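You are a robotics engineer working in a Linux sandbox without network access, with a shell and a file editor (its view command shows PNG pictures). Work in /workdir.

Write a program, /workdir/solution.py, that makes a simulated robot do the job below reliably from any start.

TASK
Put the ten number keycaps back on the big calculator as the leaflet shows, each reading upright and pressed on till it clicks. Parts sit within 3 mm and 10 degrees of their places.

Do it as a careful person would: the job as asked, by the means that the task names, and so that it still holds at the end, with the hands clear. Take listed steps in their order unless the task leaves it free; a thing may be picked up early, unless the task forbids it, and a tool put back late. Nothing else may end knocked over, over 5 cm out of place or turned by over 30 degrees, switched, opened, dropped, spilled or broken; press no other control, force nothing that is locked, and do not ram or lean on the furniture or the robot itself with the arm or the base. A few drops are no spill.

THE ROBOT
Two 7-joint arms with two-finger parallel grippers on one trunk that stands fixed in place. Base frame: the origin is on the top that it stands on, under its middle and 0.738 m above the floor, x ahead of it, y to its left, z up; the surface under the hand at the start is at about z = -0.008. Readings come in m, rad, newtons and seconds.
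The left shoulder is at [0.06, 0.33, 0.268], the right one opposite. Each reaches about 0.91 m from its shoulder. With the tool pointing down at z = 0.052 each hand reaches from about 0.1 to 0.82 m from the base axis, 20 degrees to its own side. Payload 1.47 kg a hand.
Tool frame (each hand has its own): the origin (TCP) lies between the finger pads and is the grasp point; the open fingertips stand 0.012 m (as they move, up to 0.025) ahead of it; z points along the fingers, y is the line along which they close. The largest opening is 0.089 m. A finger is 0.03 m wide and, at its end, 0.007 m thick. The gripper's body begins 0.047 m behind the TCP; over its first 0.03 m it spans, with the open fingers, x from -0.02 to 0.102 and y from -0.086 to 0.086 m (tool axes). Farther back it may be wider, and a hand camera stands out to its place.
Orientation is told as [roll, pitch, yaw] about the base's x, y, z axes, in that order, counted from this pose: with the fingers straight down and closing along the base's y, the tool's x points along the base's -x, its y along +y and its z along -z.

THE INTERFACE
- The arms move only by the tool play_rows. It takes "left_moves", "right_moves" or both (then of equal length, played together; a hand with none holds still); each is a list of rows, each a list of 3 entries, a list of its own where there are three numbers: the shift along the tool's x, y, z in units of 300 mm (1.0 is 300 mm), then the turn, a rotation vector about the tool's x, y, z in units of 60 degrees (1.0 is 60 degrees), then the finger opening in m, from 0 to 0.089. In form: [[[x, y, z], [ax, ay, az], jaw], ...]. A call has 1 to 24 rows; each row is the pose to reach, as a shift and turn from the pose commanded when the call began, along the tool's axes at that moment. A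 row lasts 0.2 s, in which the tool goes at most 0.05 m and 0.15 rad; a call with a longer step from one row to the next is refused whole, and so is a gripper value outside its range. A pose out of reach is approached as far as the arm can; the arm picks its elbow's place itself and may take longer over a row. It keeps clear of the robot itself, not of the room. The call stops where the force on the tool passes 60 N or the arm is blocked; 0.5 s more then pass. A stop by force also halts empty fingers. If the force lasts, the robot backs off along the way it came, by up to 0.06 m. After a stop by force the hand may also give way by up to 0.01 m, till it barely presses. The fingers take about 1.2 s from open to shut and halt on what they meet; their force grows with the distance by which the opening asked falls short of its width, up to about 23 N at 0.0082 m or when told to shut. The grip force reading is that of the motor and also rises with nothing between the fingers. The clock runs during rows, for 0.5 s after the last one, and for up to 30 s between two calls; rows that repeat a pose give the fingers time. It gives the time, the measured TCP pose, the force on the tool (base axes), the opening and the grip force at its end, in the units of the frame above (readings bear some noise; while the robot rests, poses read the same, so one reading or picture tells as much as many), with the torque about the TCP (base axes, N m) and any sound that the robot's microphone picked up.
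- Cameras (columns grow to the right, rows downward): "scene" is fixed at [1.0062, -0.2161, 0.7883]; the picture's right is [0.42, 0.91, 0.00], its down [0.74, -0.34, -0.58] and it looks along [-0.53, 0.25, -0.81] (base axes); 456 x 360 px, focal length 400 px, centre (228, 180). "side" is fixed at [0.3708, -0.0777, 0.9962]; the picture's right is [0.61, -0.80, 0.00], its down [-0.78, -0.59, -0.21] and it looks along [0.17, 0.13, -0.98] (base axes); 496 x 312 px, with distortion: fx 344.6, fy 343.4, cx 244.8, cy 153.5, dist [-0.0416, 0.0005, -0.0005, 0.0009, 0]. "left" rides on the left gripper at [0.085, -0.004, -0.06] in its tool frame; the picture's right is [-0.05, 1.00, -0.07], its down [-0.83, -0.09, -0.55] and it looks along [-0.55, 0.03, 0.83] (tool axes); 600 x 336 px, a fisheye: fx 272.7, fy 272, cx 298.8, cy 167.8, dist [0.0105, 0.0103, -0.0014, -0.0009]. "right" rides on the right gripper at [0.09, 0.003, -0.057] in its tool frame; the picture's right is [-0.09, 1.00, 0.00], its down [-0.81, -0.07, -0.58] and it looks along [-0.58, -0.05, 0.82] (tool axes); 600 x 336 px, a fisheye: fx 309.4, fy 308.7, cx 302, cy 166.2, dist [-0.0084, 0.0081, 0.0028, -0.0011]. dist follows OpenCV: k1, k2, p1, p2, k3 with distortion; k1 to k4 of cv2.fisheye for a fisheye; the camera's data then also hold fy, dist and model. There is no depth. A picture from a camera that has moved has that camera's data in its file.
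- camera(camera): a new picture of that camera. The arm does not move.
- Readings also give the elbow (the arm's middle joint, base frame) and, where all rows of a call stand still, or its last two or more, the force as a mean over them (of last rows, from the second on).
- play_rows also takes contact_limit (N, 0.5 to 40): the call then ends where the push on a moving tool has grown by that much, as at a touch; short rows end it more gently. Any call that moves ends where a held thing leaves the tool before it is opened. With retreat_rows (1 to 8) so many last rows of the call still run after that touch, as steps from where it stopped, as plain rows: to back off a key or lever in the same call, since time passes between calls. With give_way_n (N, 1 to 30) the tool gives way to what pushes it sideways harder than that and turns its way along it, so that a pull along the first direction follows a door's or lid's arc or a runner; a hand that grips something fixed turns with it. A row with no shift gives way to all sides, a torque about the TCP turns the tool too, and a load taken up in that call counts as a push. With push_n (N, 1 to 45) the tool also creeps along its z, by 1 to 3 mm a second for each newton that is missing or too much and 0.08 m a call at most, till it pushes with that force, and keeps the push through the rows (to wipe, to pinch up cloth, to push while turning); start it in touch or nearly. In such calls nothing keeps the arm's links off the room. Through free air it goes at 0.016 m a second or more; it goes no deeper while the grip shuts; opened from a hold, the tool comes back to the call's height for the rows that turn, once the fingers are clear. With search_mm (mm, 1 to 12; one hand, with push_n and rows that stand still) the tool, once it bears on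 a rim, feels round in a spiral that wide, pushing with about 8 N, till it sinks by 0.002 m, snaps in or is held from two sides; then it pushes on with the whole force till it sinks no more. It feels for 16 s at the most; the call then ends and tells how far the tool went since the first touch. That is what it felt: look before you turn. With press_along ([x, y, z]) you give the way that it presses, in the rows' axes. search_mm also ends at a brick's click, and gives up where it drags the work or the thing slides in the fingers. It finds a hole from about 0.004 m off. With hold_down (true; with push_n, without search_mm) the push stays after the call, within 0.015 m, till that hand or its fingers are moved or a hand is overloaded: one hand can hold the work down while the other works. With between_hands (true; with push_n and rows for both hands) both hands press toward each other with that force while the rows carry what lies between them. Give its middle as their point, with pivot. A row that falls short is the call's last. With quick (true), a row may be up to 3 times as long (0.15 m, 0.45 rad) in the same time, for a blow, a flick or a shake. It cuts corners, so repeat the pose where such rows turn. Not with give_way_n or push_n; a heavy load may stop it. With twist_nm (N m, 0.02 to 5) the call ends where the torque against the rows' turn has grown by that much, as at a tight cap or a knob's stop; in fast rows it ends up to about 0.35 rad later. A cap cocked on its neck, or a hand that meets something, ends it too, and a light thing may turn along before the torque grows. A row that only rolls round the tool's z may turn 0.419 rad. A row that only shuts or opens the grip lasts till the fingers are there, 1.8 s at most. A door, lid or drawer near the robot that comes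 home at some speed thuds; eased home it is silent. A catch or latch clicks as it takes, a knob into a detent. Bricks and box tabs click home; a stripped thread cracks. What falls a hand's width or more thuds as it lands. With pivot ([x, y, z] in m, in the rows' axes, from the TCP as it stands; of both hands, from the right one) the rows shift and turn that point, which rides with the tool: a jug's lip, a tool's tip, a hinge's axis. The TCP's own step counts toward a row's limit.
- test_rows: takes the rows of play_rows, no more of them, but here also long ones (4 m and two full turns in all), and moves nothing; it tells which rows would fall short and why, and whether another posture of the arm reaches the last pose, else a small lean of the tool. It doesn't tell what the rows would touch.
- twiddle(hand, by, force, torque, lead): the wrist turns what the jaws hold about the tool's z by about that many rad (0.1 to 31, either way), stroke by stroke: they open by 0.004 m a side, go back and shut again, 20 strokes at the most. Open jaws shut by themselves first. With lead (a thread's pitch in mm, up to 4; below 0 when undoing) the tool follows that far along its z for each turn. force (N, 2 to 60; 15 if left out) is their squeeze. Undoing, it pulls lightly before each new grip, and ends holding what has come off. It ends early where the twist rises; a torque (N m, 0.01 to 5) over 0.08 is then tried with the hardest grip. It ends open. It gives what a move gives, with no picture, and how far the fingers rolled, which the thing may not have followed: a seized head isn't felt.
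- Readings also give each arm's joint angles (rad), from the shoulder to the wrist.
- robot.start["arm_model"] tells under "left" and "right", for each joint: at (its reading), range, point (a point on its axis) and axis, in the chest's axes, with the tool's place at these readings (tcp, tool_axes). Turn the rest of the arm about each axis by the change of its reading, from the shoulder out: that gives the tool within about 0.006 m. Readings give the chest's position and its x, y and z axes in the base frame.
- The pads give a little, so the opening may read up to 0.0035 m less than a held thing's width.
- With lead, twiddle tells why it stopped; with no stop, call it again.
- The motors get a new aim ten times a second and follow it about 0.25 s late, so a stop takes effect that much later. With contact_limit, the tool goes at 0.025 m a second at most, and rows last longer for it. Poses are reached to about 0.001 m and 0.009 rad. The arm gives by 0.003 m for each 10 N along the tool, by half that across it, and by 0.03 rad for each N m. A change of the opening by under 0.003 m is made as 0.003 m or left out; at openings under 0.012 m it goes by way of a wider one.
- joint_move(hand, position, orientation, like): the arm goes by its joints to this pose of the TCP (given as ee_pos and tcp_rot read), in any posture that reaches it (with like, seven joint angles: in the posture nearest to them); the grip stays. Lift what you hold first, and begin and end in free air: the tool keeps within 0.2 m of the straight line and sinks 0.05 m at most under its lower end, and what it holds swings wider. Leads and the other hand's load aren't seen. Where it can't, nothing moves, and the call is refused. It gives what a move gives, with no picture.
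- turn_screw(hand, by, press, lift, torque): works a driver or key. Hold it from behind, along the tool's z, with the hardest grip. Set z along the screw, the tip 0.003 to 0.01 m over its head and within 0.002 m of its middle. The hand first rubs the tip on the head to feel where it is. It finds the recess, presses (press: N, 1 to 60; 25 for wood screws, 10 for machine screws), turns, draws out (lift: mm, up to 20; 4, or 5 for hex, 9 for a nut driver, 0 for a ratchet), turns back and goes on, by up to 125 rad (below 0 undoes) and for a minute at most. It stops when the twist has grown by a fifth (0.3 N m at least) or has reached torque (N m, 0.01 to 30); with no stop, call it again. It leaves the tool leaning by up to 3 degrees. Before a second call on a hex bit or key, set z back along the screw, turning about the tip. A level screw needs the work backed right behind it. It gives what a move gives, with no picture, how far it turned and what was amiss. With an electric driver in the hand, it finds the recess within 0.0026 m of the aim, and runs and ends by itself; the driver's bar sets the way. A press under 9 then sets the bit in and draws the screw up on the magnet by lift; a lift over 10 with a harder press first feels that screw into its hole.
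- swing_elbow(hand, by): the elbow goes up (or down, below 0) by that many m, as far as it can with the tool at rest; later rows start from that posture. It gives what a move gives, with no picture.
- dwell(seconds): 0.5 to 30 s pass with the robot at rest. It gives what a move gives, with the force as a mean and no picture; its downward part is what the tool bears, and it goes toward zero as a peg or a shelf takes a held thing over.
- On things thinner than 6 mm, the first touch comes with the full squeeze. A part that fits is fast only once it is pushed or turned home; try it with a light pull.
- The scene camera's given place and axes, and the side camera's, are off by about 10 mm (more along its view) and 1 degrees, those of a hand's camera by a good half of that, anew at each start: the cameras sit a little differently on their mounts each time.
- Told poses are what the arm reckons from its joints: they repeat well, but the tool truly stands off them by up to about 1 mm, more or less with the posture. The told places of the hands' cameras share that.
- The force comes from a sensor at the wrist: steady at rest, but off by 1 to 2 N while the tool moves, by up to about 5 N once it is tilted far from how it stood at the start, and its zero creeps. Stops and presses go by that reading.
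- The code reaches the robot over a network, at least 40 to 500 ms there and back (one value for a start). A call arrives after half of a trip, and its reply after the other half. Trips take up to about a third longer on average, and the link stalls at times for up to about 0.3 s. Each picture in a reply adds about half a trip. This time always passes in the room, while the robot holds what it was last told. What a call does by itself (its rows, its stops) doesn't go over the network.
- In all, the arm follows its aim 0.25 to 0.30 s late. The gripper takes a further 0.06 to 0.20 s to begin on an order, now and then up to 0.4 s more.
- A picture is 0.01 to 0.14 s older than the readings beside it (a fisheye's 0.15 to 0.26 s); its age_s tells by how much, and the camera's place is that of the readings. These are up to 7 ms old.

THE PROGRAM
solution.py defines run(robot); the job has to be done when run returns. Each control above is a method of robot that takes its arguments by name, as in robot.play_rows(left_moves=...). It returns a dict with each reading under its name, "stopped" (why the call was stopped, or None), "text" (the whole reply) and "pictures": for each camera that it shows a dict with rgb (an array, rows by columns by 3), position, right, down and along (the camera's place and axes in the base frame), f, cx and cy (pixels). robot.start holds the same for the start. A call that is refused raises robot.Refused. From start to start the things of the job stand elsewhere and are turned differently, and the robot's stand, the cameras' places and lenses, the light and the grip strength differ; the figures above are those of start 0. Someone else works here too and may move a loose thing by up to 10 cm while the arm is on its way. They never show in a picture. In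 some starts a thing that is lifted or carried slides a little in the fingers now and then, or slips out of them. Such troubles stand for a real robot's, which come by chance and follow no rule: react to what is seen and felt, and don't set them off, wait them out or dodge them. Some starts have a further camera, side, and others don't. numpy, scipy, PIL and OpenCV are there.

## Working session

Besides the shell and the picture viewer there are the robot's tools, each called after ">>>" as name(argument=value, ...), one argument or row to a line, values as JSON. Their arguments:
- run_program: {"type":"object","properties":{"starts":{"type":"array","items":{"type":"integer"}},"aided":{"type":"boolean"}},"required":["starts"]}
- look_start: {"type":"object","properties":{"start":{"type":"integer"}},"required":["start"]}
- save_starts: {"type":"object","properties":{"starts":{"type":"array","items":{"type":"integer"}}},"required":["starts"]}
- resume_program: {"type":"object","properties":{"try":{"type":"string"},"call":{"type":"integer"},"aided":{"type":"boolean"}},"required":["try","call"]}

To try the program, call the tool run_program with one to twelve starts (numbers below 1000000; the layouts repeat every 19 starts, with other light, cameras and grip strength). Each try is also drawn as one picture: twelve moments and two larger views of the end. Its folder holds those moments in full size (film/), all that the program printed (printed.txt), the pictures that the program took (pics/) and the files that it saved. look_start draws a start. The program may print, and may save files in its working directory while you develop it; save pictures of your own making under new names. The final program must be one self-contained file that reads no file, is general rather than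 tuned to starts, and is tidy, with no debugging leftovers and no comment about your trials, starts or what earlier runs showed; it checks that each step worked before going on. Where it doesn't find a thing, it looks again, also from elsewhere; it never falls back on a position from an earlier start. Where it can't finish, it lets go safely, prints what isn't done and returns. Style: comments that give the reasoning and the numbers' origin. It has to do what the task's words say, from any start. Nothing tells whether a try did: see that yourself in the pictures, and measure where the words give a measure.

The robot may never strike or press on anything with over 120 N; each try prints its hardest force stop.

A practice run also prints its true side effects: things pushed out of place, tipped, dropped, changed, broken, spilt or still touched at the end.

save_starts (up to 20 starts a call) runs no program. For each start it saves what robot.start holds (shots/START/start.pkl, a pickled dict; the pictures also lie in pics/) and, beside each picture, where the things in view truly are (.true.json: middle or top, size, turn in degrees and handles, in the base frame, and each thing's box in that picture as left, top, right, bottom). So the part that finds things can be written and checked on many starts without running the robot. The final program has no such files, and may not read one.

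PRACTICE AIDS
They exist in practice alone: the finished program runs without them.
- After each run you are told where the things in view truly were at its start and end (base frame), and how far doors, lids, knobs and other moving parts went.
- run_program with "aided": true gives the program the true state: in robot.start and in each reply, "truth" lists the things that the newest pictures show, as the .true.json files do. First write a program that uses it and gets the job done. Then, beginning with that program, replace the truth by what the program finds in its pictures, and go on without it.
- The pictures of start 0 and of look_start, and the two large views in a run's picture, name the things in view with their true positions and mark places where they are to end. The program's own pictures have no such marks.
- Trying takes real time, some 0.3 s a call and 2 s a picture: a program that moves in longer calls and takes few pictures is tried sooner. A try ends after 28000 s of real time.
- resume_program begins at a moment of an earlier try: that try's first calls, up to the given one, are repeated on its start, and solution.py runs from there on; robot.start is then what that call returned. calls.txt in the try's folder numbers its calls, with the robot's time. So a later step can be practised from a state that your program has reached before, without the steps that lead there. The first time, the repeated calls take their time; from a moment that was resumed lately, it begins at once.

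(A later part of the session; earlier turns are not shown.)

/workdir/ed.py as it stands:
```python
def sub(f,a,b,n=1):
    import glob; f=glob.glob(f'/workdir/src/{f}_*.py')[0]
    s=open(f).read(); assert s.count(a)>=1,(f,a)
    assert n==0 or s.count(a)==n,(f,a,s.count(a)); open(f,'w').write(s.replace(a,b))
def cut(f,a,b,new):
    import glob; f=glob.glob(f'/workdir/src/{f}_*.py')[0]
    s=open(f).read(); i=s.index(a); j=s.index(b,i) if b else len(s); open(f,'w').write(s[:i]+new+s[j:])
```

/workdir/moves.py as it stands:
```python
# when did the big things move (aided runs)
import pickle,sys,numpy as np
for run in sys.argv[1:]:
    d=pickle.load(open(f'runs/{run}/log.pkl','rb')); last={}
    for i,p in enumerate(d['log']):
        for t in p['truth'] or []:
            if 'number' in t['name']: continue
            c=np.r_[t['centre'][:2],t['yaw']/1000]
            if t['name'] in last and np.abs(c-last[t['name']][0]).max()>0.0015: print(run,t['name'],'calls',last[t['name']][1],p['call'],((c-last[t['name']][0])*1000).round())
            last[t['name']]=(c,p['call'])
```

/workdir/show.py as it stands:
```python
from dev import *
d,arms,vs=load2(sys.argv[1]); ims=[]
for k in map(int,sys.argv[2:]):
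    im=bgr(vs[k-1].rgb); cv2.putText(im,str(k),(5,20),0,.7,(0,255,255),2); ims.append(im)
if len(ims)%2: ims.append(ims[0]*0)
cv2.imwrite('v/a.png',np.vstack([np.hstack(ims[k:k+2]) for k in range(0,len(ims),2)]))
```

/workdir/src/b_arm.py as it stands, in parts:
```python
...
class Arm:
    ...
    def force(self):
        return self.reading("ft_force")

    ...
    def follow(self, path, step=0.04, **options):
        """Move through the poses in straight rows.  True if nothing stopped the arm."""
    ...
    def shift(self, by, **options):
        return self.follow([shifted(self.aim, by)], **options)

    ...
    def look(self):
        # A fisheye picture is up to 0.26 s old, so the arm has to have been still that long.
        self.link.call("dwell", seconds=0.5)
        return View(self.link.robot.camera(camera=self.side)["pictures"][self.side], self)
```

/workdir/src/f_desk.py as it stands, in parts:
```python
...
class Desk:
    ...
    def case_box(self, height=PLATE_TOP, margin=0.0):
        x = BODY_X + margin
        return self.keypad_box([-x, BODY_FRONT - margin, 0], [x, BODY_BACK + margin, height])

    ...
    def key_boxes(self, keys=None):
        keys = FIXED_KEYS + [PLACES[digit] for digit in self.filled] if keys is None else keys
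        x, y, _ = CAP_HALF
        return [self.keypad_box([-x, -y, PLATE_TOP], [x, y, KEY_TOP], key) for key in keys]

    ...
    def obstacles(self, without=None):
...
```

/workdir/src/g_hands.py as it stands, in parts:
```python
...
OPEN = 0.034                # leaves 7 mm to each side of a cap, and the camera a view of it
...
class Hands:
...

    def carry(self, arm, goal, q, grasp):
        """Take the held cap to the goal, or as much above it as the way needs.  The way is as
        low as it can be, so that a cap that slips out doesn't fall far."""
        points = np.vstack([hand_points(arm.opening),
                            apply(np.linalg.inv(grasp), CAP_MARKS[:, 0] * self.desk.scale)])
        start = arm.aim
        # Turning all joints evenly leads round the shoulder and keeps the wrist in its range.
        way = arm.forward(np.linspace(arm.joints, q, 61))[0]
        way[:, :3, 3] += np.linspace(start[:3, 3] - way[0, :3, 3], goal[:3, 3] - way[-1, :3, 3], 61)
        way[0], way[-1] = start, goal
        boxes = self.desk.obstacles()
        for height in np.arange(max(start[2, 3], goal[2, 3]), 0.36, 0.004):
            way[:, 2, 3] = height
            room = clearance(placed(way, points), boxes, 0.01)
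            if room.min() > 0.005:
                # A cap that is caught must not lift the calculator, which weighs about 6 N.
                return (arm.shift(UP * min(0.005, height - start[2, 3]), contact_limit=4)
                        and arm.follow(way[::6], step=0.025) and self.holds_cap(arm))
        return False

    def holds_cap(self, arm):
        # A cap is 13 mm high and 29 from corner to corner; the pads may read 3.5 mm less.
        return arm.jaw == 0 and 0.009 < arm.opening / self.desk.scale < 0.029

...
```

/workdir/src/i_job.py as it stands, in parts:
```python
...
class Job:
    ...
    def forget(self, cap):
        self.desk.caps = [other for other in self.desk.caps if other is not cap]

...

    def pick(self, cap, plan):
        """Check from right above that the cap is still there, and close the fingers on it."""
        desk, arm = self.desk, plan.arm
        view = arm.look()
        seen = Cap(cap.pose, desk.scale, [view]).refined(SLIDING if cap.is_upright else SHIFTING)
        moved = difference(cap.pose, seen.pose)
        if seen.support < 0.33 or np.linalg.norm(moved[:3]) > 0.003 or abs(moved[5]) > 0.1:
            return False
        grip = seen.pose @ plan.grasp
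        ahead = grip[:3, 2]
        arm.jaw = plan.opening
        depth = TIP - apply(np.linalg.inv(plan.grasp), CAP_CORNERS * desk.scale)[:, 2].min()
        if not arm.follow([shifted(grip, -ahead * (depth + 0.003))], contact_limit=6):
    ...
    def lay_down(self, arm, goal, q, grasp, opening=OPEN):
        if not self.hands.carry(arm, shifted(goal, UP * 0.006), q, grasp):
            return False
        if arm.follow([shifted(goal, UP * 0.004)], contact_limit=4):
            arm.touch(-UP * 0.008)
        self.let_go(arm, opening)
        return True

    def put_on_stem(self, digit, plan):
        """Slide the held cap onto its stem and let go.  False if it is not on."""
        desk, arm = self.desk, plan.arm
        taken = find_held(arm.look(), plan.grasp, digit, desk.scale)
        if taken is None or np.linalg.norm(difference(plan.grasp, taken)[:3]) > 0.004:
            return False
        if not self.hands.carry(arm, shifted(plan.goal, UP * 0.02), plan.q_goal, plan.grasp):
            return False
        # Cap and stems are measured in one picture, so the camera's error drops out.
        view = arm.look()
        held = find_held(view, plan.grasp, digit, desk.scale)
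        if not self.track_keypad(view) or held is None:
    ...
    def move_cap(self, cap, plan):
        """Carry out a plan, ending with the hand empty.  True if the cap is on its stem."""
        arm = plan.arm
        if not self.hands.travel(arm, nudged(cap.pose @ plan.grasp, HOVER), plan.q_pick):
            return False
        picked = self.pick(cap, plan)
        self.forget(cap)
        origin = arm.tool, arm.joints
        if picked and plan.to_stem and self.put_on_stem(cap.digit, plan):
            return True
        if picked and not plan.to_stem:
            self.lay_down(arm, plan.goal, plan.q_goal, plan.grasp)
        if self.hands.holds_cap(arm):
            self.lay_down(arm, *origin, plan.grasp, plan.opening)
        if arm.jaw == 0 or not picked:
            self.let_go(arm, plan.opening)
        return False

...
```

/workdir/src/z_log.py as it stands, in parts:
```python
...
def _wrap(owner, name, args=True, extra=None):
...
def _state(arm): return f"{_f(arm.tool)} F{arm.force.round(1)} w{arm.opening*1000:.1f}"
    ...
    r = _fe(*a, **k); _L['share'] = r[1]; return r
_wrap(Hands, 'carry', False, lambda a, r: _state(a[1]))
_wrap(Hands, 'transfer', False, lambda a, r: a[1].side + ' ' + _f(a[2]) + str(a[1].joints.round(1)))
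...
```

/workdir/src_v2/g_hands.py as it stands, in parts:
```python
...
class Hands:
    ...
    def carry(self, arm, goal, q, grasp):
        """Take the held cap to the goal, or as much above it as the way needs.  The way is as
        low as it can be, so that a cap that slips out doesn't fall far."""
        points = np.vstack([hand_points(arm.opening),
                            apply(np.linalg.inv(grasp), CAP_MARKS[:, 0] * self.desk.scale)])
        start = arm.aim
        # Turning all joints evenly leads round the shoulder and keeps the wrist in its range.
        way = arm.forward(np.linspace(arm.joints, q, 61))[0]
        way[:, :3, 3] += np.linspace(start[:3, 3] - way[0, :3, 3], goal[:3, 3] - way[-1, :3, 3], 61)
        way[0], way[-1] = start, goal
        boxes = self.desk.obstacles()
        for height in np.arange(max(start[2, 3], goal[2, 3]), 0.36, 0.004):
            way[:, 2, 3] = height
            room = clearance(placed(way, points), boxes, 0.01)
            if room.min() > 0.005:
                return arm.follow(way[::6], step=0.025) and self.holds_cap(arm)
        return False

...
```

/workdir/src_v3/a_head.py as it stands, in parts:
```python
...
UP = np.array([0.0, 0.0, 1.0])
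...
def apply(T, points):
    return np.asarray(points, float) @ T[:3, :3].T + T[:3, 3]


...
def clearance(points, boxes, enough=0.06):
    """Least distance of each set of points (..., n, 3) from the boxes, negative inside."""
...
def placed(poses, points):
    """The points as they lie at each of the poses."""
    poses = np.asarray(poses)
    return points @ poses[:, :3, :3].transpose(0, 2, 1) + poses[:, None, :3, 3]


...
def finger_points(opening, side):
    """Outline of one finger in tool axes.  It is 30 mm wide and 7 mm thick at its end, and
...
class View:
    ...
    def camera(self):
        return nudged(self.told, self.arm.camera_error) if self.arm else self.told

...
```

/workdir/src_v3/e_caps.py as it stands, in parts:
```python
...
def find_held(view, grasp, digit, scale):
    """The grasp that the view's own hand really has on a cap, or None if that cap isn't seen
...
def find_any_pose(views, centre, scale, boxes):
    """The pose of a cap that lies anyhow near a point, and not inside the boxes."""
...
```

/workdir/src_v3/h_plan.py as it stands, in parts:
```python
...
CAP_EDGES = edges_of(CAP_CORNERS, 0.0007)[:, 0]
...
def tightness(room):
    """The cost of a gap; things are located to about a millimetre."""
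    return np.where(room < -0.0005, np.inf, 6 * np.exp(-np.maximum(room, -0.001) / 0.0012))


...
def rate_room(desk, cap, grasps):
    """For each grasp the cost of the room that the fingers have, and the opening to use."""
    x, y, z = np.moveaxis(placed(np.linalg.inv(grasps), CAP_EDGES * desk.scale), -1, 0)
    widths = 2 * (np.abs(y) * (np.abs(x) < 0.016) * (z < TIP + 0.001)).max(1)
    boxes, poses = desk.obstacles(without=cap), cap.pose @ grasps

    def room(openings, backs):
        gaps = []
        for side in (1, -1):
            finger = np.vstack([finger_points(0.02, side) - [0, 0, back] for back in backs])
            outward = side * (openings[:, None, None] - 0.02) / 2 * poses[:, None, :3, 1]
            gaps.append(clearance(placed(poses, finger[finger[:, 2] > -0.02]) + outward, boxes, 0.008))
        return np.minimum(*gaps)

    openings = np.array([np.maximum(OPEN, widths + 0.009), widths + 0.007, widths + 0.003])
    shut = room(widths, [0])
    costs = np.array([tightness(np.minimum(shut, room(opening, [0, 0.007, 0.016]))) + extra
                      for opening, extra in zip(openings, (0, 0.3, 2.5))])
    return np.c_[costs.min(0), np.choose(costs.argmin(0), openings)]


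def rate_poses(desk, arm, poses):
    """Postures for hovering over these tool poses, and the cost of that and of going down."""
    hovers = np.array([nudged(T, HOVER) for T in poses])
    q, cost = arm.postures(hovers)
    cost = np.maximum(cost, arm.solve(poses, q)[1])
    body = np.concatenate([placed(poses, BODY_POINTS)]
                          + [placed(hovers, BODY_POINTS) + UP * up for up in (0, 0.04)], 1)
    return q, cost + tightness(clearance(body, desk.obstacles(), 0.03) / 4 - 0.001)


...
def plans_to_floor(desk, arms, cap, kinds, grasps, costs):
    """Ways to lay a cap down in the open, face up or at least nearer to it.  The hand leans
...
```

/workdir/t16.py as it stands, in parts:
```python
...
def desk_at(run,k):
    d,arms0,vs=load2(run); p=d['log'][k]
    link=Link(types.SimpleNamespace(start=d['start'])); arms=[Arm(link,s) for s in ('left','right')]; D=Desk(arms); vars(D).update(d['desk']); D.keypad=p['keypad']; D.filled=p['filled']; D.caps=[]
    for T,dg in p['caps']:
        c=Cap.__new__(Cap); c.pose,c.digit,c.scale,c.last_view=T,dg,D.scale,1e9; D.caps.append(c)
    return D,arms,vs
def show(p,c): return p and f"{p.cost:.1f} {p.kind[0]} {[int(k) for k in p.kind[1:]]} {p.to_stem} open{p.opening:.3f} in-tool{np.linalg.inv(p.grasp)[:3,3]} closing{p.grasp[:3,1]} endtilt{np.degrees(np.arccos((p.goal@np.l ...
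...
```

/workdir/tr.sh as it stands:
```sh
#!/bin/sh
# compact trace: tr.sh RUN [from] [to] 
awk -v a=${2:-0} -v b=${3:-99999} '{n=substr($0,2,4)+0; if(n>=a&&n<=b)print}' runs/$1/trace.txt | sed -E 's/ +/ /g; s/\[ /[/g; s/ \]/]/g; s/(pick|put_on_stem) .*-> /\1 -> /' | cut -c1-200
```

>>> run_program(
  starts=[48,54,55,56,57,58],
  aided=true,
)

```text
start 48: the program ran to its end; ended at 1630 s after 878 calls; force stops 0; side effects: none; picture: runs/025_start48/film.png
truly, at the start (base frame, m): big desk calculator middle [0.327, 0.01, 0.028], turned -73.0 degrees; number keycap middle [0.226, 0.2, 0.009], turned 99.0 degrees; number keycap middle [0.223, 0.26, 0.009], turned -54.0 degrees; number keycap middle [0.31, 0.176, 0.009], turned -81.0 degrees; number keycap middle [0.258, 0.313, 0.009], turned 117.0 degrees; number keycap middle [0.233, 0.387, 0.009], turned -111.0 degrees; number keycap middle [0.292, -0.174, 0.009], turned -96.0 degrees; number keycap middle [0.29, -0.336, 0.009], turned -160.0 degrees; number keycap middle [0.421, -0.141, 0.009], turned -5.0 degrees; number keycap middle [0.375, -0.212, 0.009], turned 108.0 degrees; number keycap middle [0.369, -0.308, 0.009], turned -173.0 degrees; calculator leaflet middle [0.591, 0.032, 0.13], turned -90.0 degrees; blue keycap tray middle [0.294, 0.282, 0.004], turned -85.0 degrees; brown keycap tray middle [0.366, -0.242, 0.004], turned -73.0 degrees
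truly, at the end (base frame, m): big desk calculator middle [0.327, 0.009, 0.028], turned -73.0 degrees; number keycap middle [0.294, 0.03, 0.026], turned -73.0 degrees; number keycap middle [0.339, -0.018, 0.026], turned -71.0 degrees; number keycap middle [0.266, 0.022, 0.026], turned -73.0 degrees; number keycap middle [0.311, -0.027, 0.026], turned -74.0 degrees; number keycap middle [0.239, 0.013, 0.026], turned -71.0 degrees; number keycap middle [0.321, 0.039, 0.026], turned -74.0 degrees; number keycap middle [0.275, -0.007, 0.026], turned -74.0 degrees; number keycap middle [0.303, 0.002, 0.026], turned -73.0 degrees; number keycap middle [0.33, 0.01, 0.026], turned -74.0 degrees; number keycap middle [0.284, -0.035, 0.026], turned -71.0 degrees
All ten keycaps are on.
filled [9, 8, 7, 6, 5, 4, 3, 2, 1, 0] real 1575 pics 129 fails {'chaos': 5, 'put_on_stem': 5} laid 6

start 54: the program ran to its end; ended at 2092 s after 1087 calls; force stops 0; side effects: none; picture: runs/025_start54/film.png
truly, at the start (base frame, m): big desk calculator middle [0.301, 0.047, 0.023], turned -87.0 degrees; number keycap middle [0.214, 0.242, 0.005], turned -163.0 degrees; number keycap middle [0.212, 0.295, 0.005], turned 79.0 degrees; number keycap middle [0.355, 0.244, 0.005], turned -42.0 degrees; number keycap middle [0.421, 0.238, 0.001], turned -163.0 degrees; number keycap middle [0.225, 0.427, 0.005], turned -151.0 degrees; number keycap middle [0.234, -0.115, 0.005], turned -111.0 degrees; number keycap middle [0.206, -0.148, 0.005], turned 56.0 degrees; number keycap middle [0.317, -0.081, 0.005], turned -1.0 degrees; number keycap middle [0.298, -0.147, 0.005], turned -158.0 degrees; number keycap middle [0.25, -0.252, 0.005], turned 16.0 degrees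; calculator leaflet middle [0.556, -0.019, 0.128], turned -81.0 degrees; brown keycap tray middle [0.296, -0.183, 0.001], turned -89.0 degrees; blue keycap tray middle [0.279, 0.326, 0.001], turned -86.0 degrees
truly, at the end (base frame, m): big desk calculator middle [0.25, 0.042, 0.029], turned -54.0 degrees; number keycap middle [0.214, 0.05, 0.029], turned -54.0 degrees; number keycap middle [0.268, 0.022, 0.027], turned -54.0 degrees; number keycap middle [0.183, 0.026, 0.031], turned 126.0 degrees; number keycap middle [0.247, 0.006, 0.029], turned -54.0 degrees; number keycap middle [0.228, 0.425, 0.005], turned -151.0 degrees; number keycap middle [0.236, 0.066, 0.027], turned -54.0 degrees; number keycap middle [0.209, 0.012, 0.031], turned -53.0 degrees; number keycap middle [0.231, 0.028, 0.029], turned -59.0 degrees; number keycap middle [0.252, 0.044, 0.027], turned -53.0 degrees; number keycap middle [0.226, -0.01, 0.031], turned -54.0 degrees
Stopped: the calculator has moved and was not found again.
Not done: these keycaps are not on: 1 0
filled [9, 8, 7, 6, 5, 4, 3, 2] real 1974 pics 177 fails {'chaos': 6, 'put_on_stem': 7, 'refused': 3, 'reach': 1, 'descend': 1, 'transfer': 2, 'stop:stopped in row 13 (right hand): the held thing lef': 1, 'carry': 1, 'lay_down': 1, 'identify': 3, 'inspect_spot': 3, 'track_keypad': 5} laid 10

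start 55: the program ran to its end; ended at 991 s after 592 calls; force stops 0; side effects: none; picture: runs/025_start55/film.png
truly, at the start (base frame, m): big desk calculator middle [0.301, 0.059, 0.023], turned -97.0 degrees; number keycap middle [0.222, 0.201, 0.005], turned -125.0 degrees; number keycap middle [0.246, 0.335, 0.005], turned 82.0 degrees; number keycap middle [0.374, 0.258, 0.005], turned 113.0 degrees; number keycap middle [0.379, 0.367, 0.005], turned 98.0 degrees; number keycap middle [0.301, 0.37, 0.005], turned -160.0 degrees; number keycap middle [0.236, -0.156, 0.005], turned 176.0 degrees; number keycap middle [0.102, -0.226, 0.001], turned 82.0 degrees; number keycap middle [0.354, -0.132, 0.005], turned 155.0 degrees; number keycap middle [0.343, -0.179, 0.005], turned 146.0 degrees; number keycap middle [0.278, -0.276, 0.005], turned 169.0 degrees; blue keycap tray middle [0.308, 0.305, 0.0], turned -94.0 degrees; calculator leaflet middle [0.57, 0.04, 0.126], turned -95.0 degrees; brown keycap tray middle [0.295, -0.2, 0.0], turned -92.0 degrees
truly, at the end (base frame, m): big desk calculator middle [0.301, 0.059, 0.023], turned -97.0 degrees; number keycap middle [0.28, 0.09, 0.021], turned -97.0 degrees; number keycap middle [0.301, 0.03, 0.021], turned -97.0 degrees; number keycap middle [0.253, 0.093, 0.021], turned -97.0 degrees; number keycap middle [0.273, 0.033, 0.021], turned -96.0 degrees; number keycap middle [0.225, 0.097, 0.021], turned -96.0 degrees; number keycap middle [0.308, 0.087, 0.021], turned -97.0 degrees; number keycap middle [0.249, 0.065, 0.021], turned -97.0 degrees; number keycap middle [0.277, 0.062, 0.021], turned -97.0 degrees; number keycap middle [0.304, 0.058, 0.021], turned -98.0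 degrees; number keycap middle [0.246, 0.036, 0.021], turned -97.0 degrees
All ten keycaps are on.
filled [9, 8, 7, 6, 5, 4, 3, 2, 1, 0] real 906 pics 95 fails {'chaos': 2, 'put_on_stem': 2} laid 2

start 56: the program ran to its end; ended at 1832 s after 1025 calls; force stops 0; side effects: none; picture: runs/025_start56/film.png
truly, at the start (base frame, m): big desk calculator middle [0.312, -0.094, 0.027], turned -82.0 degrees; number keycap middle [0.339, 0.143, 0.009], turned -28.0 degrees; number keycap middle [0.252, 0.096, 0.009], turned 94.0 degrees; number keycap middle [0.283, 0.222, 0.009], turned 17.0 degrees; number keycap middle [0.203, 0.175, 0.009], turned -39.0 degrees; number keycap middle [0.258, 0.319, 0.005], turned -149.0 degrees; number keycap middle [0.313, -0.262, 0.009], turned 32.0 degrees; number keycap middle [0.291, -0.34, 0.009], turned 4.0 degrees; number keycap middle [0.405, -0.208, 0.009], turned -73.0 degrees; number keycap middle [0.441, -0.33, 0.009], turned 73.0 degrees; number keycap middle [0.35, -0.392, 0.009], turned -145.0 degrees; calculator leaflet middle [0.538, 0.067, 0.131], turned -72.0 degrees; brown keycap tray middle [0.383, -0.328, 0.004], turned -72.0 degrees; blue keycap tray middle [0.254, 0.171, 0.004], turned 16.0 degrees
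truly, at the end (base frame, m): big desk calculator middle [0.312, -0.094, 0.027], turned -82.0 degrees; number keycap middle [0.284, -0.069, 0.026], turned -83.0 degrees; number keycap middle [0.319, -0.121, 0.026], turned -83.0 degrees; number keycap middle [0.257, -0.073, 0.026], turned -83.0 degrees; number keycap middle [0.292, -0.125, 0.026], turned -85.0 degrees; number keycap middle [0.231, -0.076, 0.026], turned -82.0 degrees; number keycap middle [0.311, -0.065, 0.026], turned -83.0 degrees; number keycap middle [0.261, -0.1, 0.026], turned -83.0 degrees; number keycap middle [0.288, -0.097, 0.026], turned -82.0 degrees; number keycap middle [0.315, -0.093, 0.026], turned -82.0 degrees; number keycap middle [0.265, -0.128, 0.026], turned -82.0 degrees
All ten keycaps are on.
filled [9, 8, 7, 6, 5, 4, 3, 2, 1, 0] real 1763 pics 161 fails {'chaos': 7, 'put_on_stem': 8, 'track_keypad': 1, 'find_leaflet': 1, 'map_again': 1, 'pick': 1} laid 9

start 57: the program ran to its end; ended at 1814 s after 1089 calls; force stops 0; side effects: none; picture: runs/025_start57/film.png
truly, at the start (base frame, m): big desk calculator middle [0.495, 0.112, 0.02], turned 19.0 degrees; number keycap middle [0.376, 0.022, 0.003], turned -114.0 degrees; number keycap middle [0.314, -0.016, 0.003], turned -166.0 degrees; number keycap middle [0.337, 0.168, 0.003], turned -67.0 degrees; number keycap middle [0.205, 0.126, 0.003], turned -33.0 degrees; number keycap middle [0.177, 0.0, 0.003], turned -100.0 degrees; number keycap middle [0.721, 0.131, 0.003], turned 97.0 degrees; number keycap middle [0.843, -0.01, -0.001], turned 154.0 degrees; number keycap middle [0.674, 0.195, 0.003], turned 81.0 degrees; number keycap middle [0.745, 0.213, 0.003], turned 34.0 degrees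; number keycap middle [0.829, 0.17, 0.003], turned 51.0 degrees; calculator leaflet middle [0.432, 0.386, 0.125], turned 16.0 degrees; blue keycap tray middle [0.267, 0.056, -0.002], turned 20.0 degrees
truly, at the end (base frame, m): big desk calculator middle [0.516, 0.035, 0.02], turned 18.0 degrees; number keycap middle [0.498, 0.004, 0.018], turned 18.0 degrees; number keycap middle [0.541, 0.046, 0.018], turned 18.0 degrees; number keycap middle [0.506, -0.021, 0.018], turned 18.0 degrees; number keycap middle [0.55, 0.021, 0.018], turned 18.0 degrees; number keycap middle [0.514, -0.046, 0.018], turned 19.0 degrees; number keycap middle [0.489, 0.029, 0.018], turned 18.0 degrees; number keycap middle [0.532, -0.013, 0.018], turned 19.0 degrees; number keycap middle [0.524, 0.012, 0.018], turned 20.0 degrees; number keycap middle [0.515, 0.038, 0.018], turned 18.0 degrees; number keycap middle [0.558, -0.004, 0.018], turned 15.0 degrees
All ten keycaps are on.
filled [9, 8, 7, 6, 5, 4, 3, 2, 1, 0] real 1748 pics 175 fails {'feel_height': 1, 'chaos': 6, 'put_on_stem': 6, 'transfer': 8, 'refused': 1, 'pick': 1} laid 9

start 58: the program ran to its end; ended at 1598 s after 848 calls; force stops 0; side effects: none; picture: runs/025_start58/film.png
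truly, at the start (base frame, m): big desk calculator middle [0.339, 0.096, 0.026], turned -98.0 degrees; number keycap middle [0.302, 0.284, 0.008], turned 176.0 degrees; number keycap middle [0.297, 0.337, 0.008], turned -35.0 degrees; number keycap middle [0.402, 0.252, 0.008], turned 2.0 degrees; number keycap middle [0.349, 0.328, 0.008], turned -66.0 degrees; number keycap middle [0.333, 0.456, 0.008], turned -113.0 degrees; number keycap middle [0.231, -0.088, 0.008], turned -91.0 degrees; number keycap middle [0.207, -0.172, 0.008], turned 52.0 degrees; number keycap middle [0.332, -0.07, 0.008], turned -43.0 degrees; number keycap middle [0.272, -0.108, 0.008], turned 105.0 degrees; number keycap middle [0.24, -0.24, 0.008], turned 67.0 degrees; blue keycap tray middle [0.37, 0.345, 0.003], turned -95.0 degrees; brown keycap tray middle [0.292, -0.157, 0.003], turned -97.0 degrees; calculator leaflet middle [0.597, 0.082, 0.129], turned -102.0 degrees
truly, at the end (base frame, m): big desk calculator middle [0.339, 0.096, 0.026], turned -98.0 degrees; number keycap middle [0.319, 0.129, 0.025], turned -100.0 degrees; number keycap middle [0.338, 0.067, 0.025], turned -98.0 degrees; number keycap middle [0.291, 0.133, 0.025], turned -100.0 degrees; number keycap middle [0.31, 0.071, 0.025], turned -98.0 degrees; number keycap middle [0.263, 0.137, 0.025], turned -97.0 degrees; number keycap middle [0.347, 0.125, 0.025], turned -99.0 degrees; number keycap middle [0.286, 0.104, 0.025], turned -99.0 degrees; number keycap middle [0.314, 0.1, 0.025], turned -91.0 degrees; number keycap middle [0.342, 0.096, 0.025], turned -104.0 degrees; number keycap middle [0.282, 0.075, 0.025], turned -100.0 degrees
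All ten keycaps are on.
filled [9, 8, 7, 6, 5, 4, 3, 2, 1, 0] real 1495 pics 133 fails {'chaos': 6, 'put_on_stem': 6, 'reach': 1, 'pick': 1} laid 4
```

```bash
cd /workdir && python moves.py 025_start54; grep -n -E "CHAOS|STOPPED|REFUSED|REACH|DESCENT| fit " runs/025_start54/trace.txt | sed -E 's/ +/ /g' | cut -c1-200
```

```text
025_start54 big desk calculator calls 981 993 [-51.  -5.  32.]
216:[ 265 518s v 53] CHAOS drop [ 0. -0.]
255:[ 298 576s v 57] fit 9 -> True 
269:[ 315 608s v 59] CHAOS drop [ 0.047 -0.014]
379:[ 438 860s v 78] fit 8 -> True 
394:[ 456 896s v 80] CHAOS drop [ 0.013 -0.032]
504:[ 579 1136s v 99] fit 7 -> True 
542:[ 625 1232s v105] CHAOS drop [0.035 0.01 ]
601:[ 684 1334s v114] fit 6 -> True 
615:[ 702 1368s v116] CHAOS drop [-0. 0.]
651:[ 732 1417s v120] fit 5 -> True 
655:[ 733 1420s v120] REFUSED joint_move it found no way there; nothing moved right [0.214 0.242 0.13 ] [ 1.31 0.5 -0. 1.65 0. 0.99 -2.12]
656:[ 734 1422s v120] REFUSED joint_move it found no way there; nothing moved right [0.214 0.242 0.2 ] [ 1.31 0.44 -0. 1.54 0. 1.16 -2.12]
657:[ 735 1424s v120] REFUSED joint_move it found no way there; nothing moved right [0.214 0.242 0.28 ] [ 1.31 0.41 -0. 1.35 -0. 1.38 -2.12]
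658:[ 738 1428s v120] REACH right hand o row 1 (row 1: the arm would meet the other arm; short by 0.006 m and 0.0 rad)
659:[ 739 1432s v120] DESCENT FAILED T[214.4 241.9 68.3]y-163.8 False
721:[ 799 1546s v128] fit 4 -> True 
796:[ 871 1683s v138] fit 3 -> True 
856:[ 932 1794s v146] fit 2 -> True 
871:[ 950 1831s v148] CHAOS drop [-0.025 0.012]
903:[ 986 1898s v154] STOPPED stopped in row 13 (right hand): the held thing left the tool; the commanded pose is now the measured one
```

View /workdir/runs/025_start54/film.png

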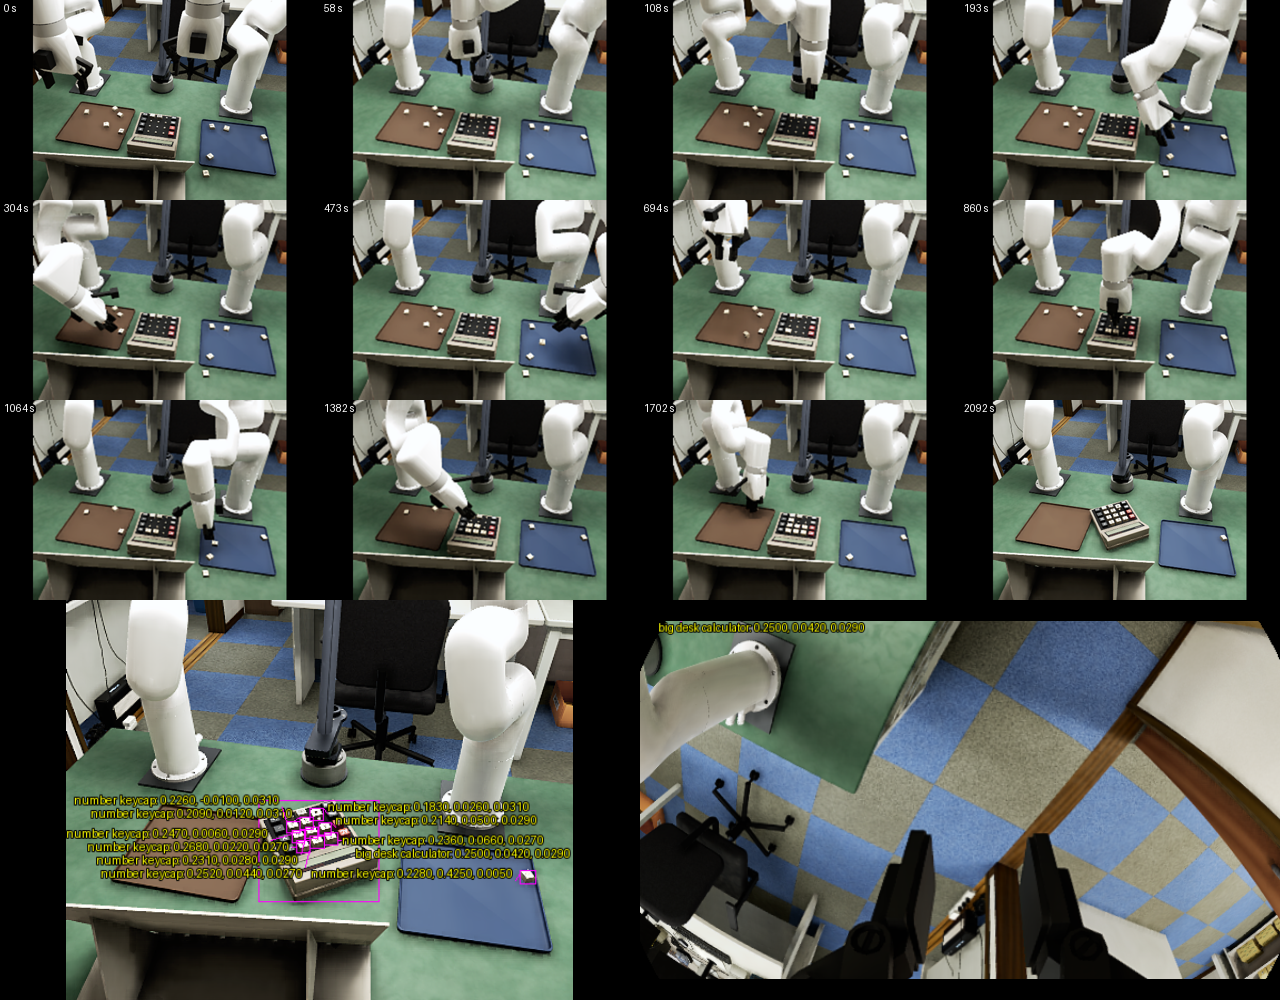

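```bash
cd /workdir && sh tr.sh 025_start54 950 995 | grep -v "transfer"; sh tr.sh 025_start54 732 760; python show.py 025_start54 151 152 153 154; sed -n 980,988p runs/025_start54/calls.txt
```

```text
[950 1831s v148] set_jaw left 0 -> None T[224.5 83.3 96.6]y-86.9 F[0.1 0.3 0.] w0.0
[950 1831s v148] CHAOS drop [-0.025 0.012]
[950 1831s v148] put_on_stem -> False 
[951 1833s v148] set_jaw left 0.0256 -> None T[224.5 83.3 96.5]y-86.9 F[0.1 0.3 0.] w26.0
[953 1837s v148] set_jaw left 0.0340 -> None T[223.9 83.8 137.]y-86.9 F[0.1 0.3 0.2] w34.0
[953 1837s v148] let_go left 0.0256 -> None 
[953 1837s v148] move_cap Cap(1 0.96 sup0.63 m0.84 at[354.8 243.6 6.1] tilt0 yaw-42) Plan(1.6 left [2] stem=True open26 in-tool[0. -0. 22.6] goal[250. 71. 45.] lean0 q7 -0.5>-0.6) -> False 
[957 1845s v149] look right -> view T[290.2 20.8 156.9]y120.6 F[0.2 -0.8 -0.1] w34.0
[957 1845s v149] track_keypad view -> True T[277.2 45.2 -4.2]y-86.8 share 0.99
[957 1845s v149] changed_spots -> ([0.237 0.062 0.028],[0.264 0.026 0.028],[0.301 0.06 0.028],[0.302 0.033 0.028]) 
[961 1850s v150] look right -> view T[265.9 38. 94.6]y120.2 F[-0.3 -0.7 -0.3] w34.0 true in-tool [-29.8 -9.9 68.5] tilt0
[961 1850s v150] find_face_up -> Cap(None 0.63 sup0.69 m0.73 at[234.4 62.7 25.] tilt0 yaw-116) 
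[966 1858s v151] look right -> view T[223.8 70.5 103.5]y-150.0 F[0.1 -0.7 -0.2] w34.0 true in-tool [-4.9 -11.9 82.5] tilt180
[971 1868s v152] look right -> view T[261.7 49. 99.1]y-0.1 F[0. -0.6 -0.1] w34.0 true in-tool [9.1 5. 78.3] tilt0
[976 1876s v153] look right -> view T[250.2 87.4 98.6]y90.1 F[0.1 -0.8 -0.1] w34.0 true in-tool [-4.3 -16.5 81.2] tilt180
[976 1876s v153] find_any_pose -> Cap(None 0.00 sup0.66 m0.88 at[234.2 63.1 21.1] tilt180 yaw66) 
[976 1876s v153] identify [0.237 0.062 0.028] view -> Cap(None 0.00 sup0.66 m0.88 at[234.2 63.1 21.1] tilt180 yaw66) 
[976 1876s v153] TRUE [234. 63. 21.] tilt 180 yaw 67.0 point off [3. -1. 7.] 
[976 1876s v153] search_calculator -> None 
[976 1876s v153] take_stock ([0.224 0.084 0.072],[0.355 0.244 0.006]) -> None 
[976 1876s v153] sits_on_stem Cap(None 0.00 sup0.66 m0.88 at[234.2 63.1 21.1] tilt180 yaw66) 1 -> False 
[976 1876s v153] choose_plan -> Plan(24.9 right [18, 2, 0] stem=False open34 in-tool[-12. -0. 24.5] goal[262. -94. 28.] lean-30 q7 -1.8>-0.8) 
[981 1891s v154] look right -> view T[234. 40.9 83.1]y90.1 F[-0.1 -0.7 -0.2] w34.0 true in-tool [-11.7 -0.1 64.9] tilt180
[984 1897s v154] set_jaw right 0 -> None T[234.4 60.1 50.]y89.4 F[1.3 -0.9 0.7] w22.4
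[984 1897s v154] pick -> True 
[986 1898s v154] TEXT ow: [0.074, -0.3049, 0.5639] right joints allow a turn about the tool's z of: [4.363, -1.745] chest position: [0.0, -0.0002, 0.268] chest axes: [[1.0, 0.0, 0.0], [0.0, 1.0, 0.0],
[986 1898s v154] STOPPED stopped in row 13 (right hand): the held thing left the tool; the commanded pose is now the measured one
[986 1902s v154] carry -> False T[181.4 0.1 70.3]y129.8 F[0.6 -1.2 -0.5] w0.0
[986 1902s v154] lay_down right T[262. -93.7 28.3]y150.0 [1.215 -0.127 -0.049 2.743 -0.803 0.772 -0.794] T[-1.9 0.8 -27.2]y-23.8 -> False 
[987 1904s v154] set_jaw right 0.0340 -> None T[181.4 -0.1 70.3]y129.7 F[0.1 -0.7 -0.4] w34.0
[989 1907s v154] set_jaw right 0.0340 -> None T[186.7 -2. 109.8]y129.7 F[0.1 -0.6 -0.5] w34.0
[989 1907s v154] let_go right 0.0340 -> None 
[989 1907s v154] move_cap Cap(None 0.00 sup0.66 m0.88 at[234.2 63.1 21.1] tilt180 yaw66) Plan(24.9 right [18, 2, 0] stem=False open34 in-tool[-12. -0. 24.5] goal[262. -94. 28.] lean-30 q7 -1.8>-0.8) -
[993 1911s v155] look right -> view T[217.4 -14.8 322.]y119.8 F[0.1 -0.6 -0.6] w34.0
[732 1417s v120] press right 5 -> True 
[732 1417s v120] fit 5 -> True 
[732 1417s v120] take_stock () -> None 
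[732 1417s v120] sits_on_stem Cap(4 0.96 sup0.61 m0.82 at[214.4 241.9 5.7] tilt0 yaw-164) 4 -> False 
[732 1417s v120] choose_plan -> Plan(7.5 right [2] stem=True open34 in-tool[0. -0. 22.6] goal[276. 74. 45.] lean0 q7 -2.1>2.6) 
[733 1420s v120] REFUSED joint_move it found no way there; nothing moved right [0.214 0.242 0.13] [1.31 0.5 -0. 1.65 0. 0.99 -2.12]
[734 1422s v120] REFUSED joint_move it found no way there; nothing moved right [0.214 0.242 0.2] [1.31 0.44 -0. 1.54 0. 1.16 -2.12]
[735 1424s v120] REFUSED joint_move it found no way there; nothing moved right [0.214 0.242 0.28] [1.31 0.41 -0. 1.35 -0. 1.38 -2.12]
[738 1428s v120] REACH right hand o row 1 (row 1: the arm would meet the other arm; short by 0.006 m and 0.0 rad)
[739 1432s v120] DESCENT FAILED T[214.4 241.9 68.3]y-163.8 False
[739 1432s v120] transfer -> False right T[214.4 241.9 68.3]y-163.8[1.3 0.5 0. 0.9 -0. 1.7 -2.1]
[739 1432s v120] move_cap Cap(4 0.96 sup0.61 m0.82 at[214.4 241.9 5.7] tilt0 yaw-164) Plan(7.5 right [2] stem=True open34 in-tool[0. -0. 22.6] goal[276. 74. 45.] lean0 q7 -2.1>2.6) -> False 
[739 1432s v120] take_stock ([0.214 0.242 0.316],[0.214 0.242 0.006]) -> None 
[739 1432s v120] sits_on_stem Cap(4 0.96 sup0.61 m0.82 at[214.4 241.9 5.7] tilt0 yaw-164) 4 -> False 
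[739 1432s v120] choose_plan -> Plan(7.7 left [1, 1] stem=False open34 in-tool[-4. -0. 23.] goal[274. 252. 29.] lean15 q7 2.2>2.4) 
[740 1437s v120] transfer -> True right T[220. -680. 380.]y31.0[-1.1 -0.3 -0. 1.9 -0. 1.5 -1.7]
[742 1446s v120] transfer -> True left T[217.8 230. 67.5]y106.2[0.1 -0.7 0.8 3. 0.4 1. 2.2]
[744 1447s v121] look left -> view T[217.1 229.7 67.9]y106.3 F[0.1 0.1 0.3] w34.0 true in-tool [-5.9 3.2 63.6] tilt0
[747 1454s v121] set_jaw left 0 -> None T[217.8 238.9 29.]y106.9 F[0.1 0.1 0.2] w19.6
[747 1454s v121] pick -> True 
[749 1458s v121] carry -> True T[274.1 252.2 35.3]y90.0 F[-0.2 0.3 0.1] w19.6
[751 1461s v121] touch left [-0. -0. -0.008] -> True T[274.6 251.9 29.2]y90.0 F[0.2 0.3 0.7] w19.6
[752 1463s v121] set_jaw left 0.0340 -> None T[274.5 251.9 29.1]y90.0 F[0. 0.1 0.1] w34.0
[754 1466s v121] set_jaw left 0.0340 -> None T[274.1 242.1 67.5]y90.0 F[-0.1 0.2 0.1] w34.0
[754 1466s v121] let_go left 0.0340 -> None 
[754 1466s v121] lay_down left T[274.4 252.3 28.7]y90.0 [0.574 -0.425 -0.004 2.933 -0.31 0.801 2.377] T[0. 2.1 23.2]y-90.0 -> True 
[754 1466s v121] move_cap Cap(4 0.96 sup0.61 m0.82 at[214.4 241.9 5.7] tilt0 yaw-164) Plan(7.7 left [1, 1] stem=False open34 in-tool[-4. -0. 23.] goal[274. 252. 29.] lean15 q7 2.2>2.4) -> False 
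[756 1470s v121] transfer -> True left T[241.5 265.1 316.1]y30.0[1. -1.3 0.1 2.7 -0.5 1.6 1.5]
[758 1471s v122] look left -> view T[241.2 264.6 316.1]y30.0 F[-0.2 0.3 -0.1] w34.0
[760 1478s v122] transfer -> True left T[245.2 226.4 71.]y60.0[1. -0.4 0. 3. -0.6 0.9 2.5]
980 1890.6 s dwell
981 1891.0 s camera
982 1893.0 s play_rows
983 1895.1 s play_rows
984 1897.2 s play_rows
985 1898.3 s play_rows
986 1901.6 s play_rows
987 1903.9 s play_rows
988 1905.5 s play_rows
```

View /workdir/v/a.png

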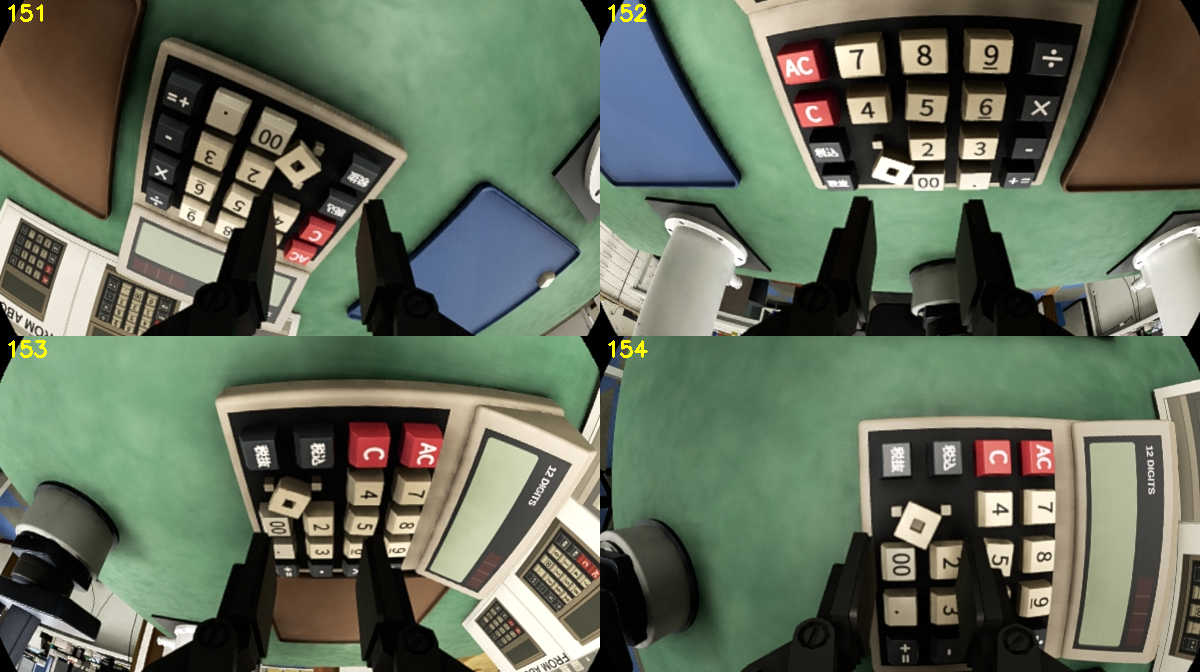

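```bash
cd /workdir && python - <<'E'
from ed import *
cut('h','''    boxes, poses = desk.obstacles(without=cap), cap.pose @ grasps
''','''def rate_poses''','''    obstacles, poses = desk.obstacles(without=cap), cap.pose @ grasps

    def room(openings, backs=(0,), boxes=obstacles):
        gaps = []
        for side in (1, -1):
            finger = np.vstack([finger_points(0.02, side) - [0, 0, back] for back in backs])
            points = placed(poses, finger[finger[:, 2] > -0.02])
            points += side * (openings[:, None, None] - 0.02) / 2 * poses[:, None, :3, 1]
            gaps.append(clearance(points, boxes, 0.008))
        return np.minimum(*gaps)

    openings = np.array([np.maximum(OPEN, widths + 0.009), widths + 0.007, widths + 0.003])
    # No key may lie between the pads, or they take hold of the calculator if the cap gives way.
    shut = np.min([room(widths)] + [room(share * widths, boxes=desk.key_boxes())
                                    for share in (0.4, 0.75)], axis=0)
    costs = np.array([tightness(np.minimum(shut, room(opening, [0, 0.007, 0.016]))) + extra
                      for opening, extra in zip(openings, (0, 0.3, 2.5))])
    return np.c_[costs.min(0), np.choose(costs.argmin(0), openings)]


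''')
sub('g','''                # A cap that is caught must not lift the calculator, which weighs about 6 N.
                return (arm.shift(UP * min(0.005, height - start[2, 3]), contact_limit=4)
                        and arm.follow(way[::6], step=0.025) and self.holds_cap(arm))
''','''                return arm.follow(way[::6], step=0.025) and self.holds_cap(arm)
''')
sub('g','''    def carry(self''','''    def lift(self, arm, unloaded):
        """Raise what the fingers hold by a little.  True if it is as light as a free cap."""
        start = arm.aim
        # At rest the force is steady to 0.5 N; tipping up the calculator takes about 3 N.
        if arm.shift(UP * 0.005, contact_limit=4) and unloaded[2] - arm.force[2] < 1.2:
            return self.holds_cap(arm)
        arm.follow([start], step=0.003)
        return False

    def carry(self''')
sub('i','''    def pick(self, cap, plan):
        """Check from right above that the cap is still there, and close the fingers on it."""
        desk, arm = self.desk, plan.arm
        view = arm.look()
''','''    def pick(self, cap, plan, view):
        """Check from right above that the cap is still there, and close the fingers on it."""
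        desk, arm = self.desk, plan.arm
''')
sub('i','''    def put_on_stem(self, digit, plan):''','''    def put_on_stem(self, digit, plan, view_when_taken):''')
sub('i','''find_held(arm.look(), plan.grasp''','''find_held(view_when_taken, plan.grasp''')
sub('i','''        picked = self.pick(cap, plan)
        self.forget(cap)
        origin = arm.tool, arm.joints
        if picked and plan.to_stem and self.put_on_stem(cap.digit, plan):
            return True
        if picked and not plan.to_stem:
            self.lay_down(arm, plan.goal, plan.q_goal, plan.grasp)
        if self.hands.holds_cap(arm):
            self.lay_down(arm, *origin, plan.grasp, plan.opening)
''','''        view, unloaded = arm.look(), arm.force
        picked = self.pick(cap, plan, view)
        self.forget(cap)
        if picked:
            view, origin = arm.look(), (arm.tool, arm.joints)
            picked = self.hands.lift(arm, unloaded)
        if picked:
            if not plan.to_stem:
                self.lay_down(arm, plan.goal, plan.q_goal, plan.grasp)
            elif self.put_on_stem(cap.digit, plan, view):
                return True
            if self.hands.holds_cap(arm):
                self.lay_down(arm, *origin, plan.grasp, plan.opening)
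''')
sub('z',"_wrap(Hands, 'carry'","_wrap(Hands, 'lift', True, lambda a, r: _state(a[1]))\n_wrap(Hands, 'carry'")
E
cat > t27.py <<'E'
from t16 import *
for run,ks,pt in [('025_start54',(150,153),(.237,.062,.028)),('018_start15',(46,49),(.358,-.1135,.028)),('018_start10',(56,59),(.322,-.034,.033)),('018_start11',(71,74),(.296,.096,.032))]:
    D,arms,vs=desk_at(run,ks[1]-1); c=find_any_pose(vs[ks[0]-1:ks[1]],np.array(pt),D.scale,D.key_boxes()+[D.case_box()]); D.caps.append(c)
    print(run,c.centre,c.support,c.merit, 'inside', clearance(apply(c.pose,CAP_EDGES*D.scale),D.obstacles(without=c)))
    for g in (square_grasps,rough_grasps):
        t=time.time(); ps=sorted(plans_to_floor(D,arms,c,*g(c)),key=lambda p:p.cost); print(g.__name__,round(time.time()-t,1))
        for p in ps[:9:3]: print('  ',show(p,c))
E
python t27.py
```

```text
025_start54 [0.234 0.063 0.021] 0.6575199280350928 0.8841484072520791 inside -0.0008377891604724724
square_grasps 0.8
rough_grasps 2.4
   24.7 right [18, 2, 0] False open0.034 in-tool[-0.012 -0.     0.024] closing[ 0.402  0.916 -0.001] endtilt119
   25.8 right [16, -2, 0] False open0.027 in-tool[0.006 0.001 0.032] closing[-0.11   0.994  0.005] endtilt106
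   26.1 left [17, -2, 0] False open0.034 in-tool[ 0.006 -0.001  0.032] closing[0.151 0.988 0.002] endtilt106
018_start15 [ 0.358 -0.113  0.028] 0.5405246420600888 0.7785160113366818 inside -0.0015038645157830453
square_grasps 1.2
   17.9 right [3, 9] False open0.028 in-tool[0.008 0.    0.027] closing[ 1. -0.  0.] endtilt105
   19.1 right [3, 9] False open0.028 in-tool[0.008 0.    0.027] closing[ 1. -0.  0.] endtilt120
   19.9 right [3, 11] False open0.028 in-tool[-0.008  0.     0.027] closing[ 1. -0.  0.] endtilt105
rough_grasps 2.5
   19.7 right [23, 2, 0] False open0.034 in-tool[-0.012 -0.     0.031] closing[-0.995 -0.098  0.035] endtilt110
   20.4 right [0, 2, 0] False open0.034 in-tool[-0.012  0.     0.031] closing[-0.988  0.138 -0.076] endtilt95
   21.7 right [0, 2, 0] False open0.034 in-tool[-0.012  0.     0.031] closing[-0.988  0.138 -0.076] endtilt125
018_start10 [ 0.322 -0.034  0.033] 0.5888886834257735 0.8251492178274944 inside -0.0007602877015903432
square_grasps 0.6
rough_grasps 2.5
   18.7 right [9, 0, 0] False open0.034 in-tool[0.006 0.002 0.031] closing[-0.133  0.94   0.315] endtilt97
   19.1 right [9, -2, 0] False open0.034 in-tool[0.012 0.002 0.032] closing[-0.133  0.94   0.315] endtilt83
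   19.2 right [21, 0, 0] False open0.034 in-tool[-0.006 -0.002  0.031] closing[ 0.133 -0.94  -0.315] endtilt111
018_start11 [0.296 0.096 0.032] 0.6269590876180864 0.8057612803652618 inside -0.0014913434878499488
square_grasps 0.6
rough_grasps 2.8
   17.3 left [1, 0, 0] False open0.034 in-tool[-0.012 -0.002  0.031] closing[-0.253 -0.038  0.967] endtilt97
   17.4 right [12, 2, 0] False open0.034 in-tool[-0.006  0.001  0.031] closing[ 0.034  0.179 -0.983] endtilt97
   17.4 right [1, 0, 0] False open0.034 in-tool[-0.012 -0.002  0.031] closing[-0.253 -0.038  0.967] endtilt97
```

```bash
cd /workdir && cat > solution.py <<'E'
import numpy as np
from scipy.spatial.transform import Rotation
def run(robot):
    r=robot.start
    def show(t,r): print(t,np.round(r['right_ee_pos'],4),r['right_ft_force'],r['right_ft_torque'],r['right_grip_width'],r.get('stopped'))
    show('start',r)
    R=Rotation.from_euler('xyz',r['right_tcp_rot']).as_matrix()@np.diag([-1,1,-1])
    def up(d,jaw=0,**k): return robot.play_rows(right_moves=[[list(R[2]*d/0.3),[0,0,0],jaw]],**k)
    show('5',up(0.005,contact_limit=4)); show('dwell',robot.dwell(seconds=0.5))
    show('10',up(0.005,contact_limit=4)); show('dwell',robot.dwell(seconds=0.5))
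    robot.camera(camera='right')
    show('back',up(-0.01,contact_limit=4))
    show('open',up(0,0.025)); show('shut',up(0,0)); show('5',up(0.005,contact_limit=4)); show('dwell',robot.dwell(seconds=0.5))
    robot.camera(camera='right')
E
```

```text
(no output)
```

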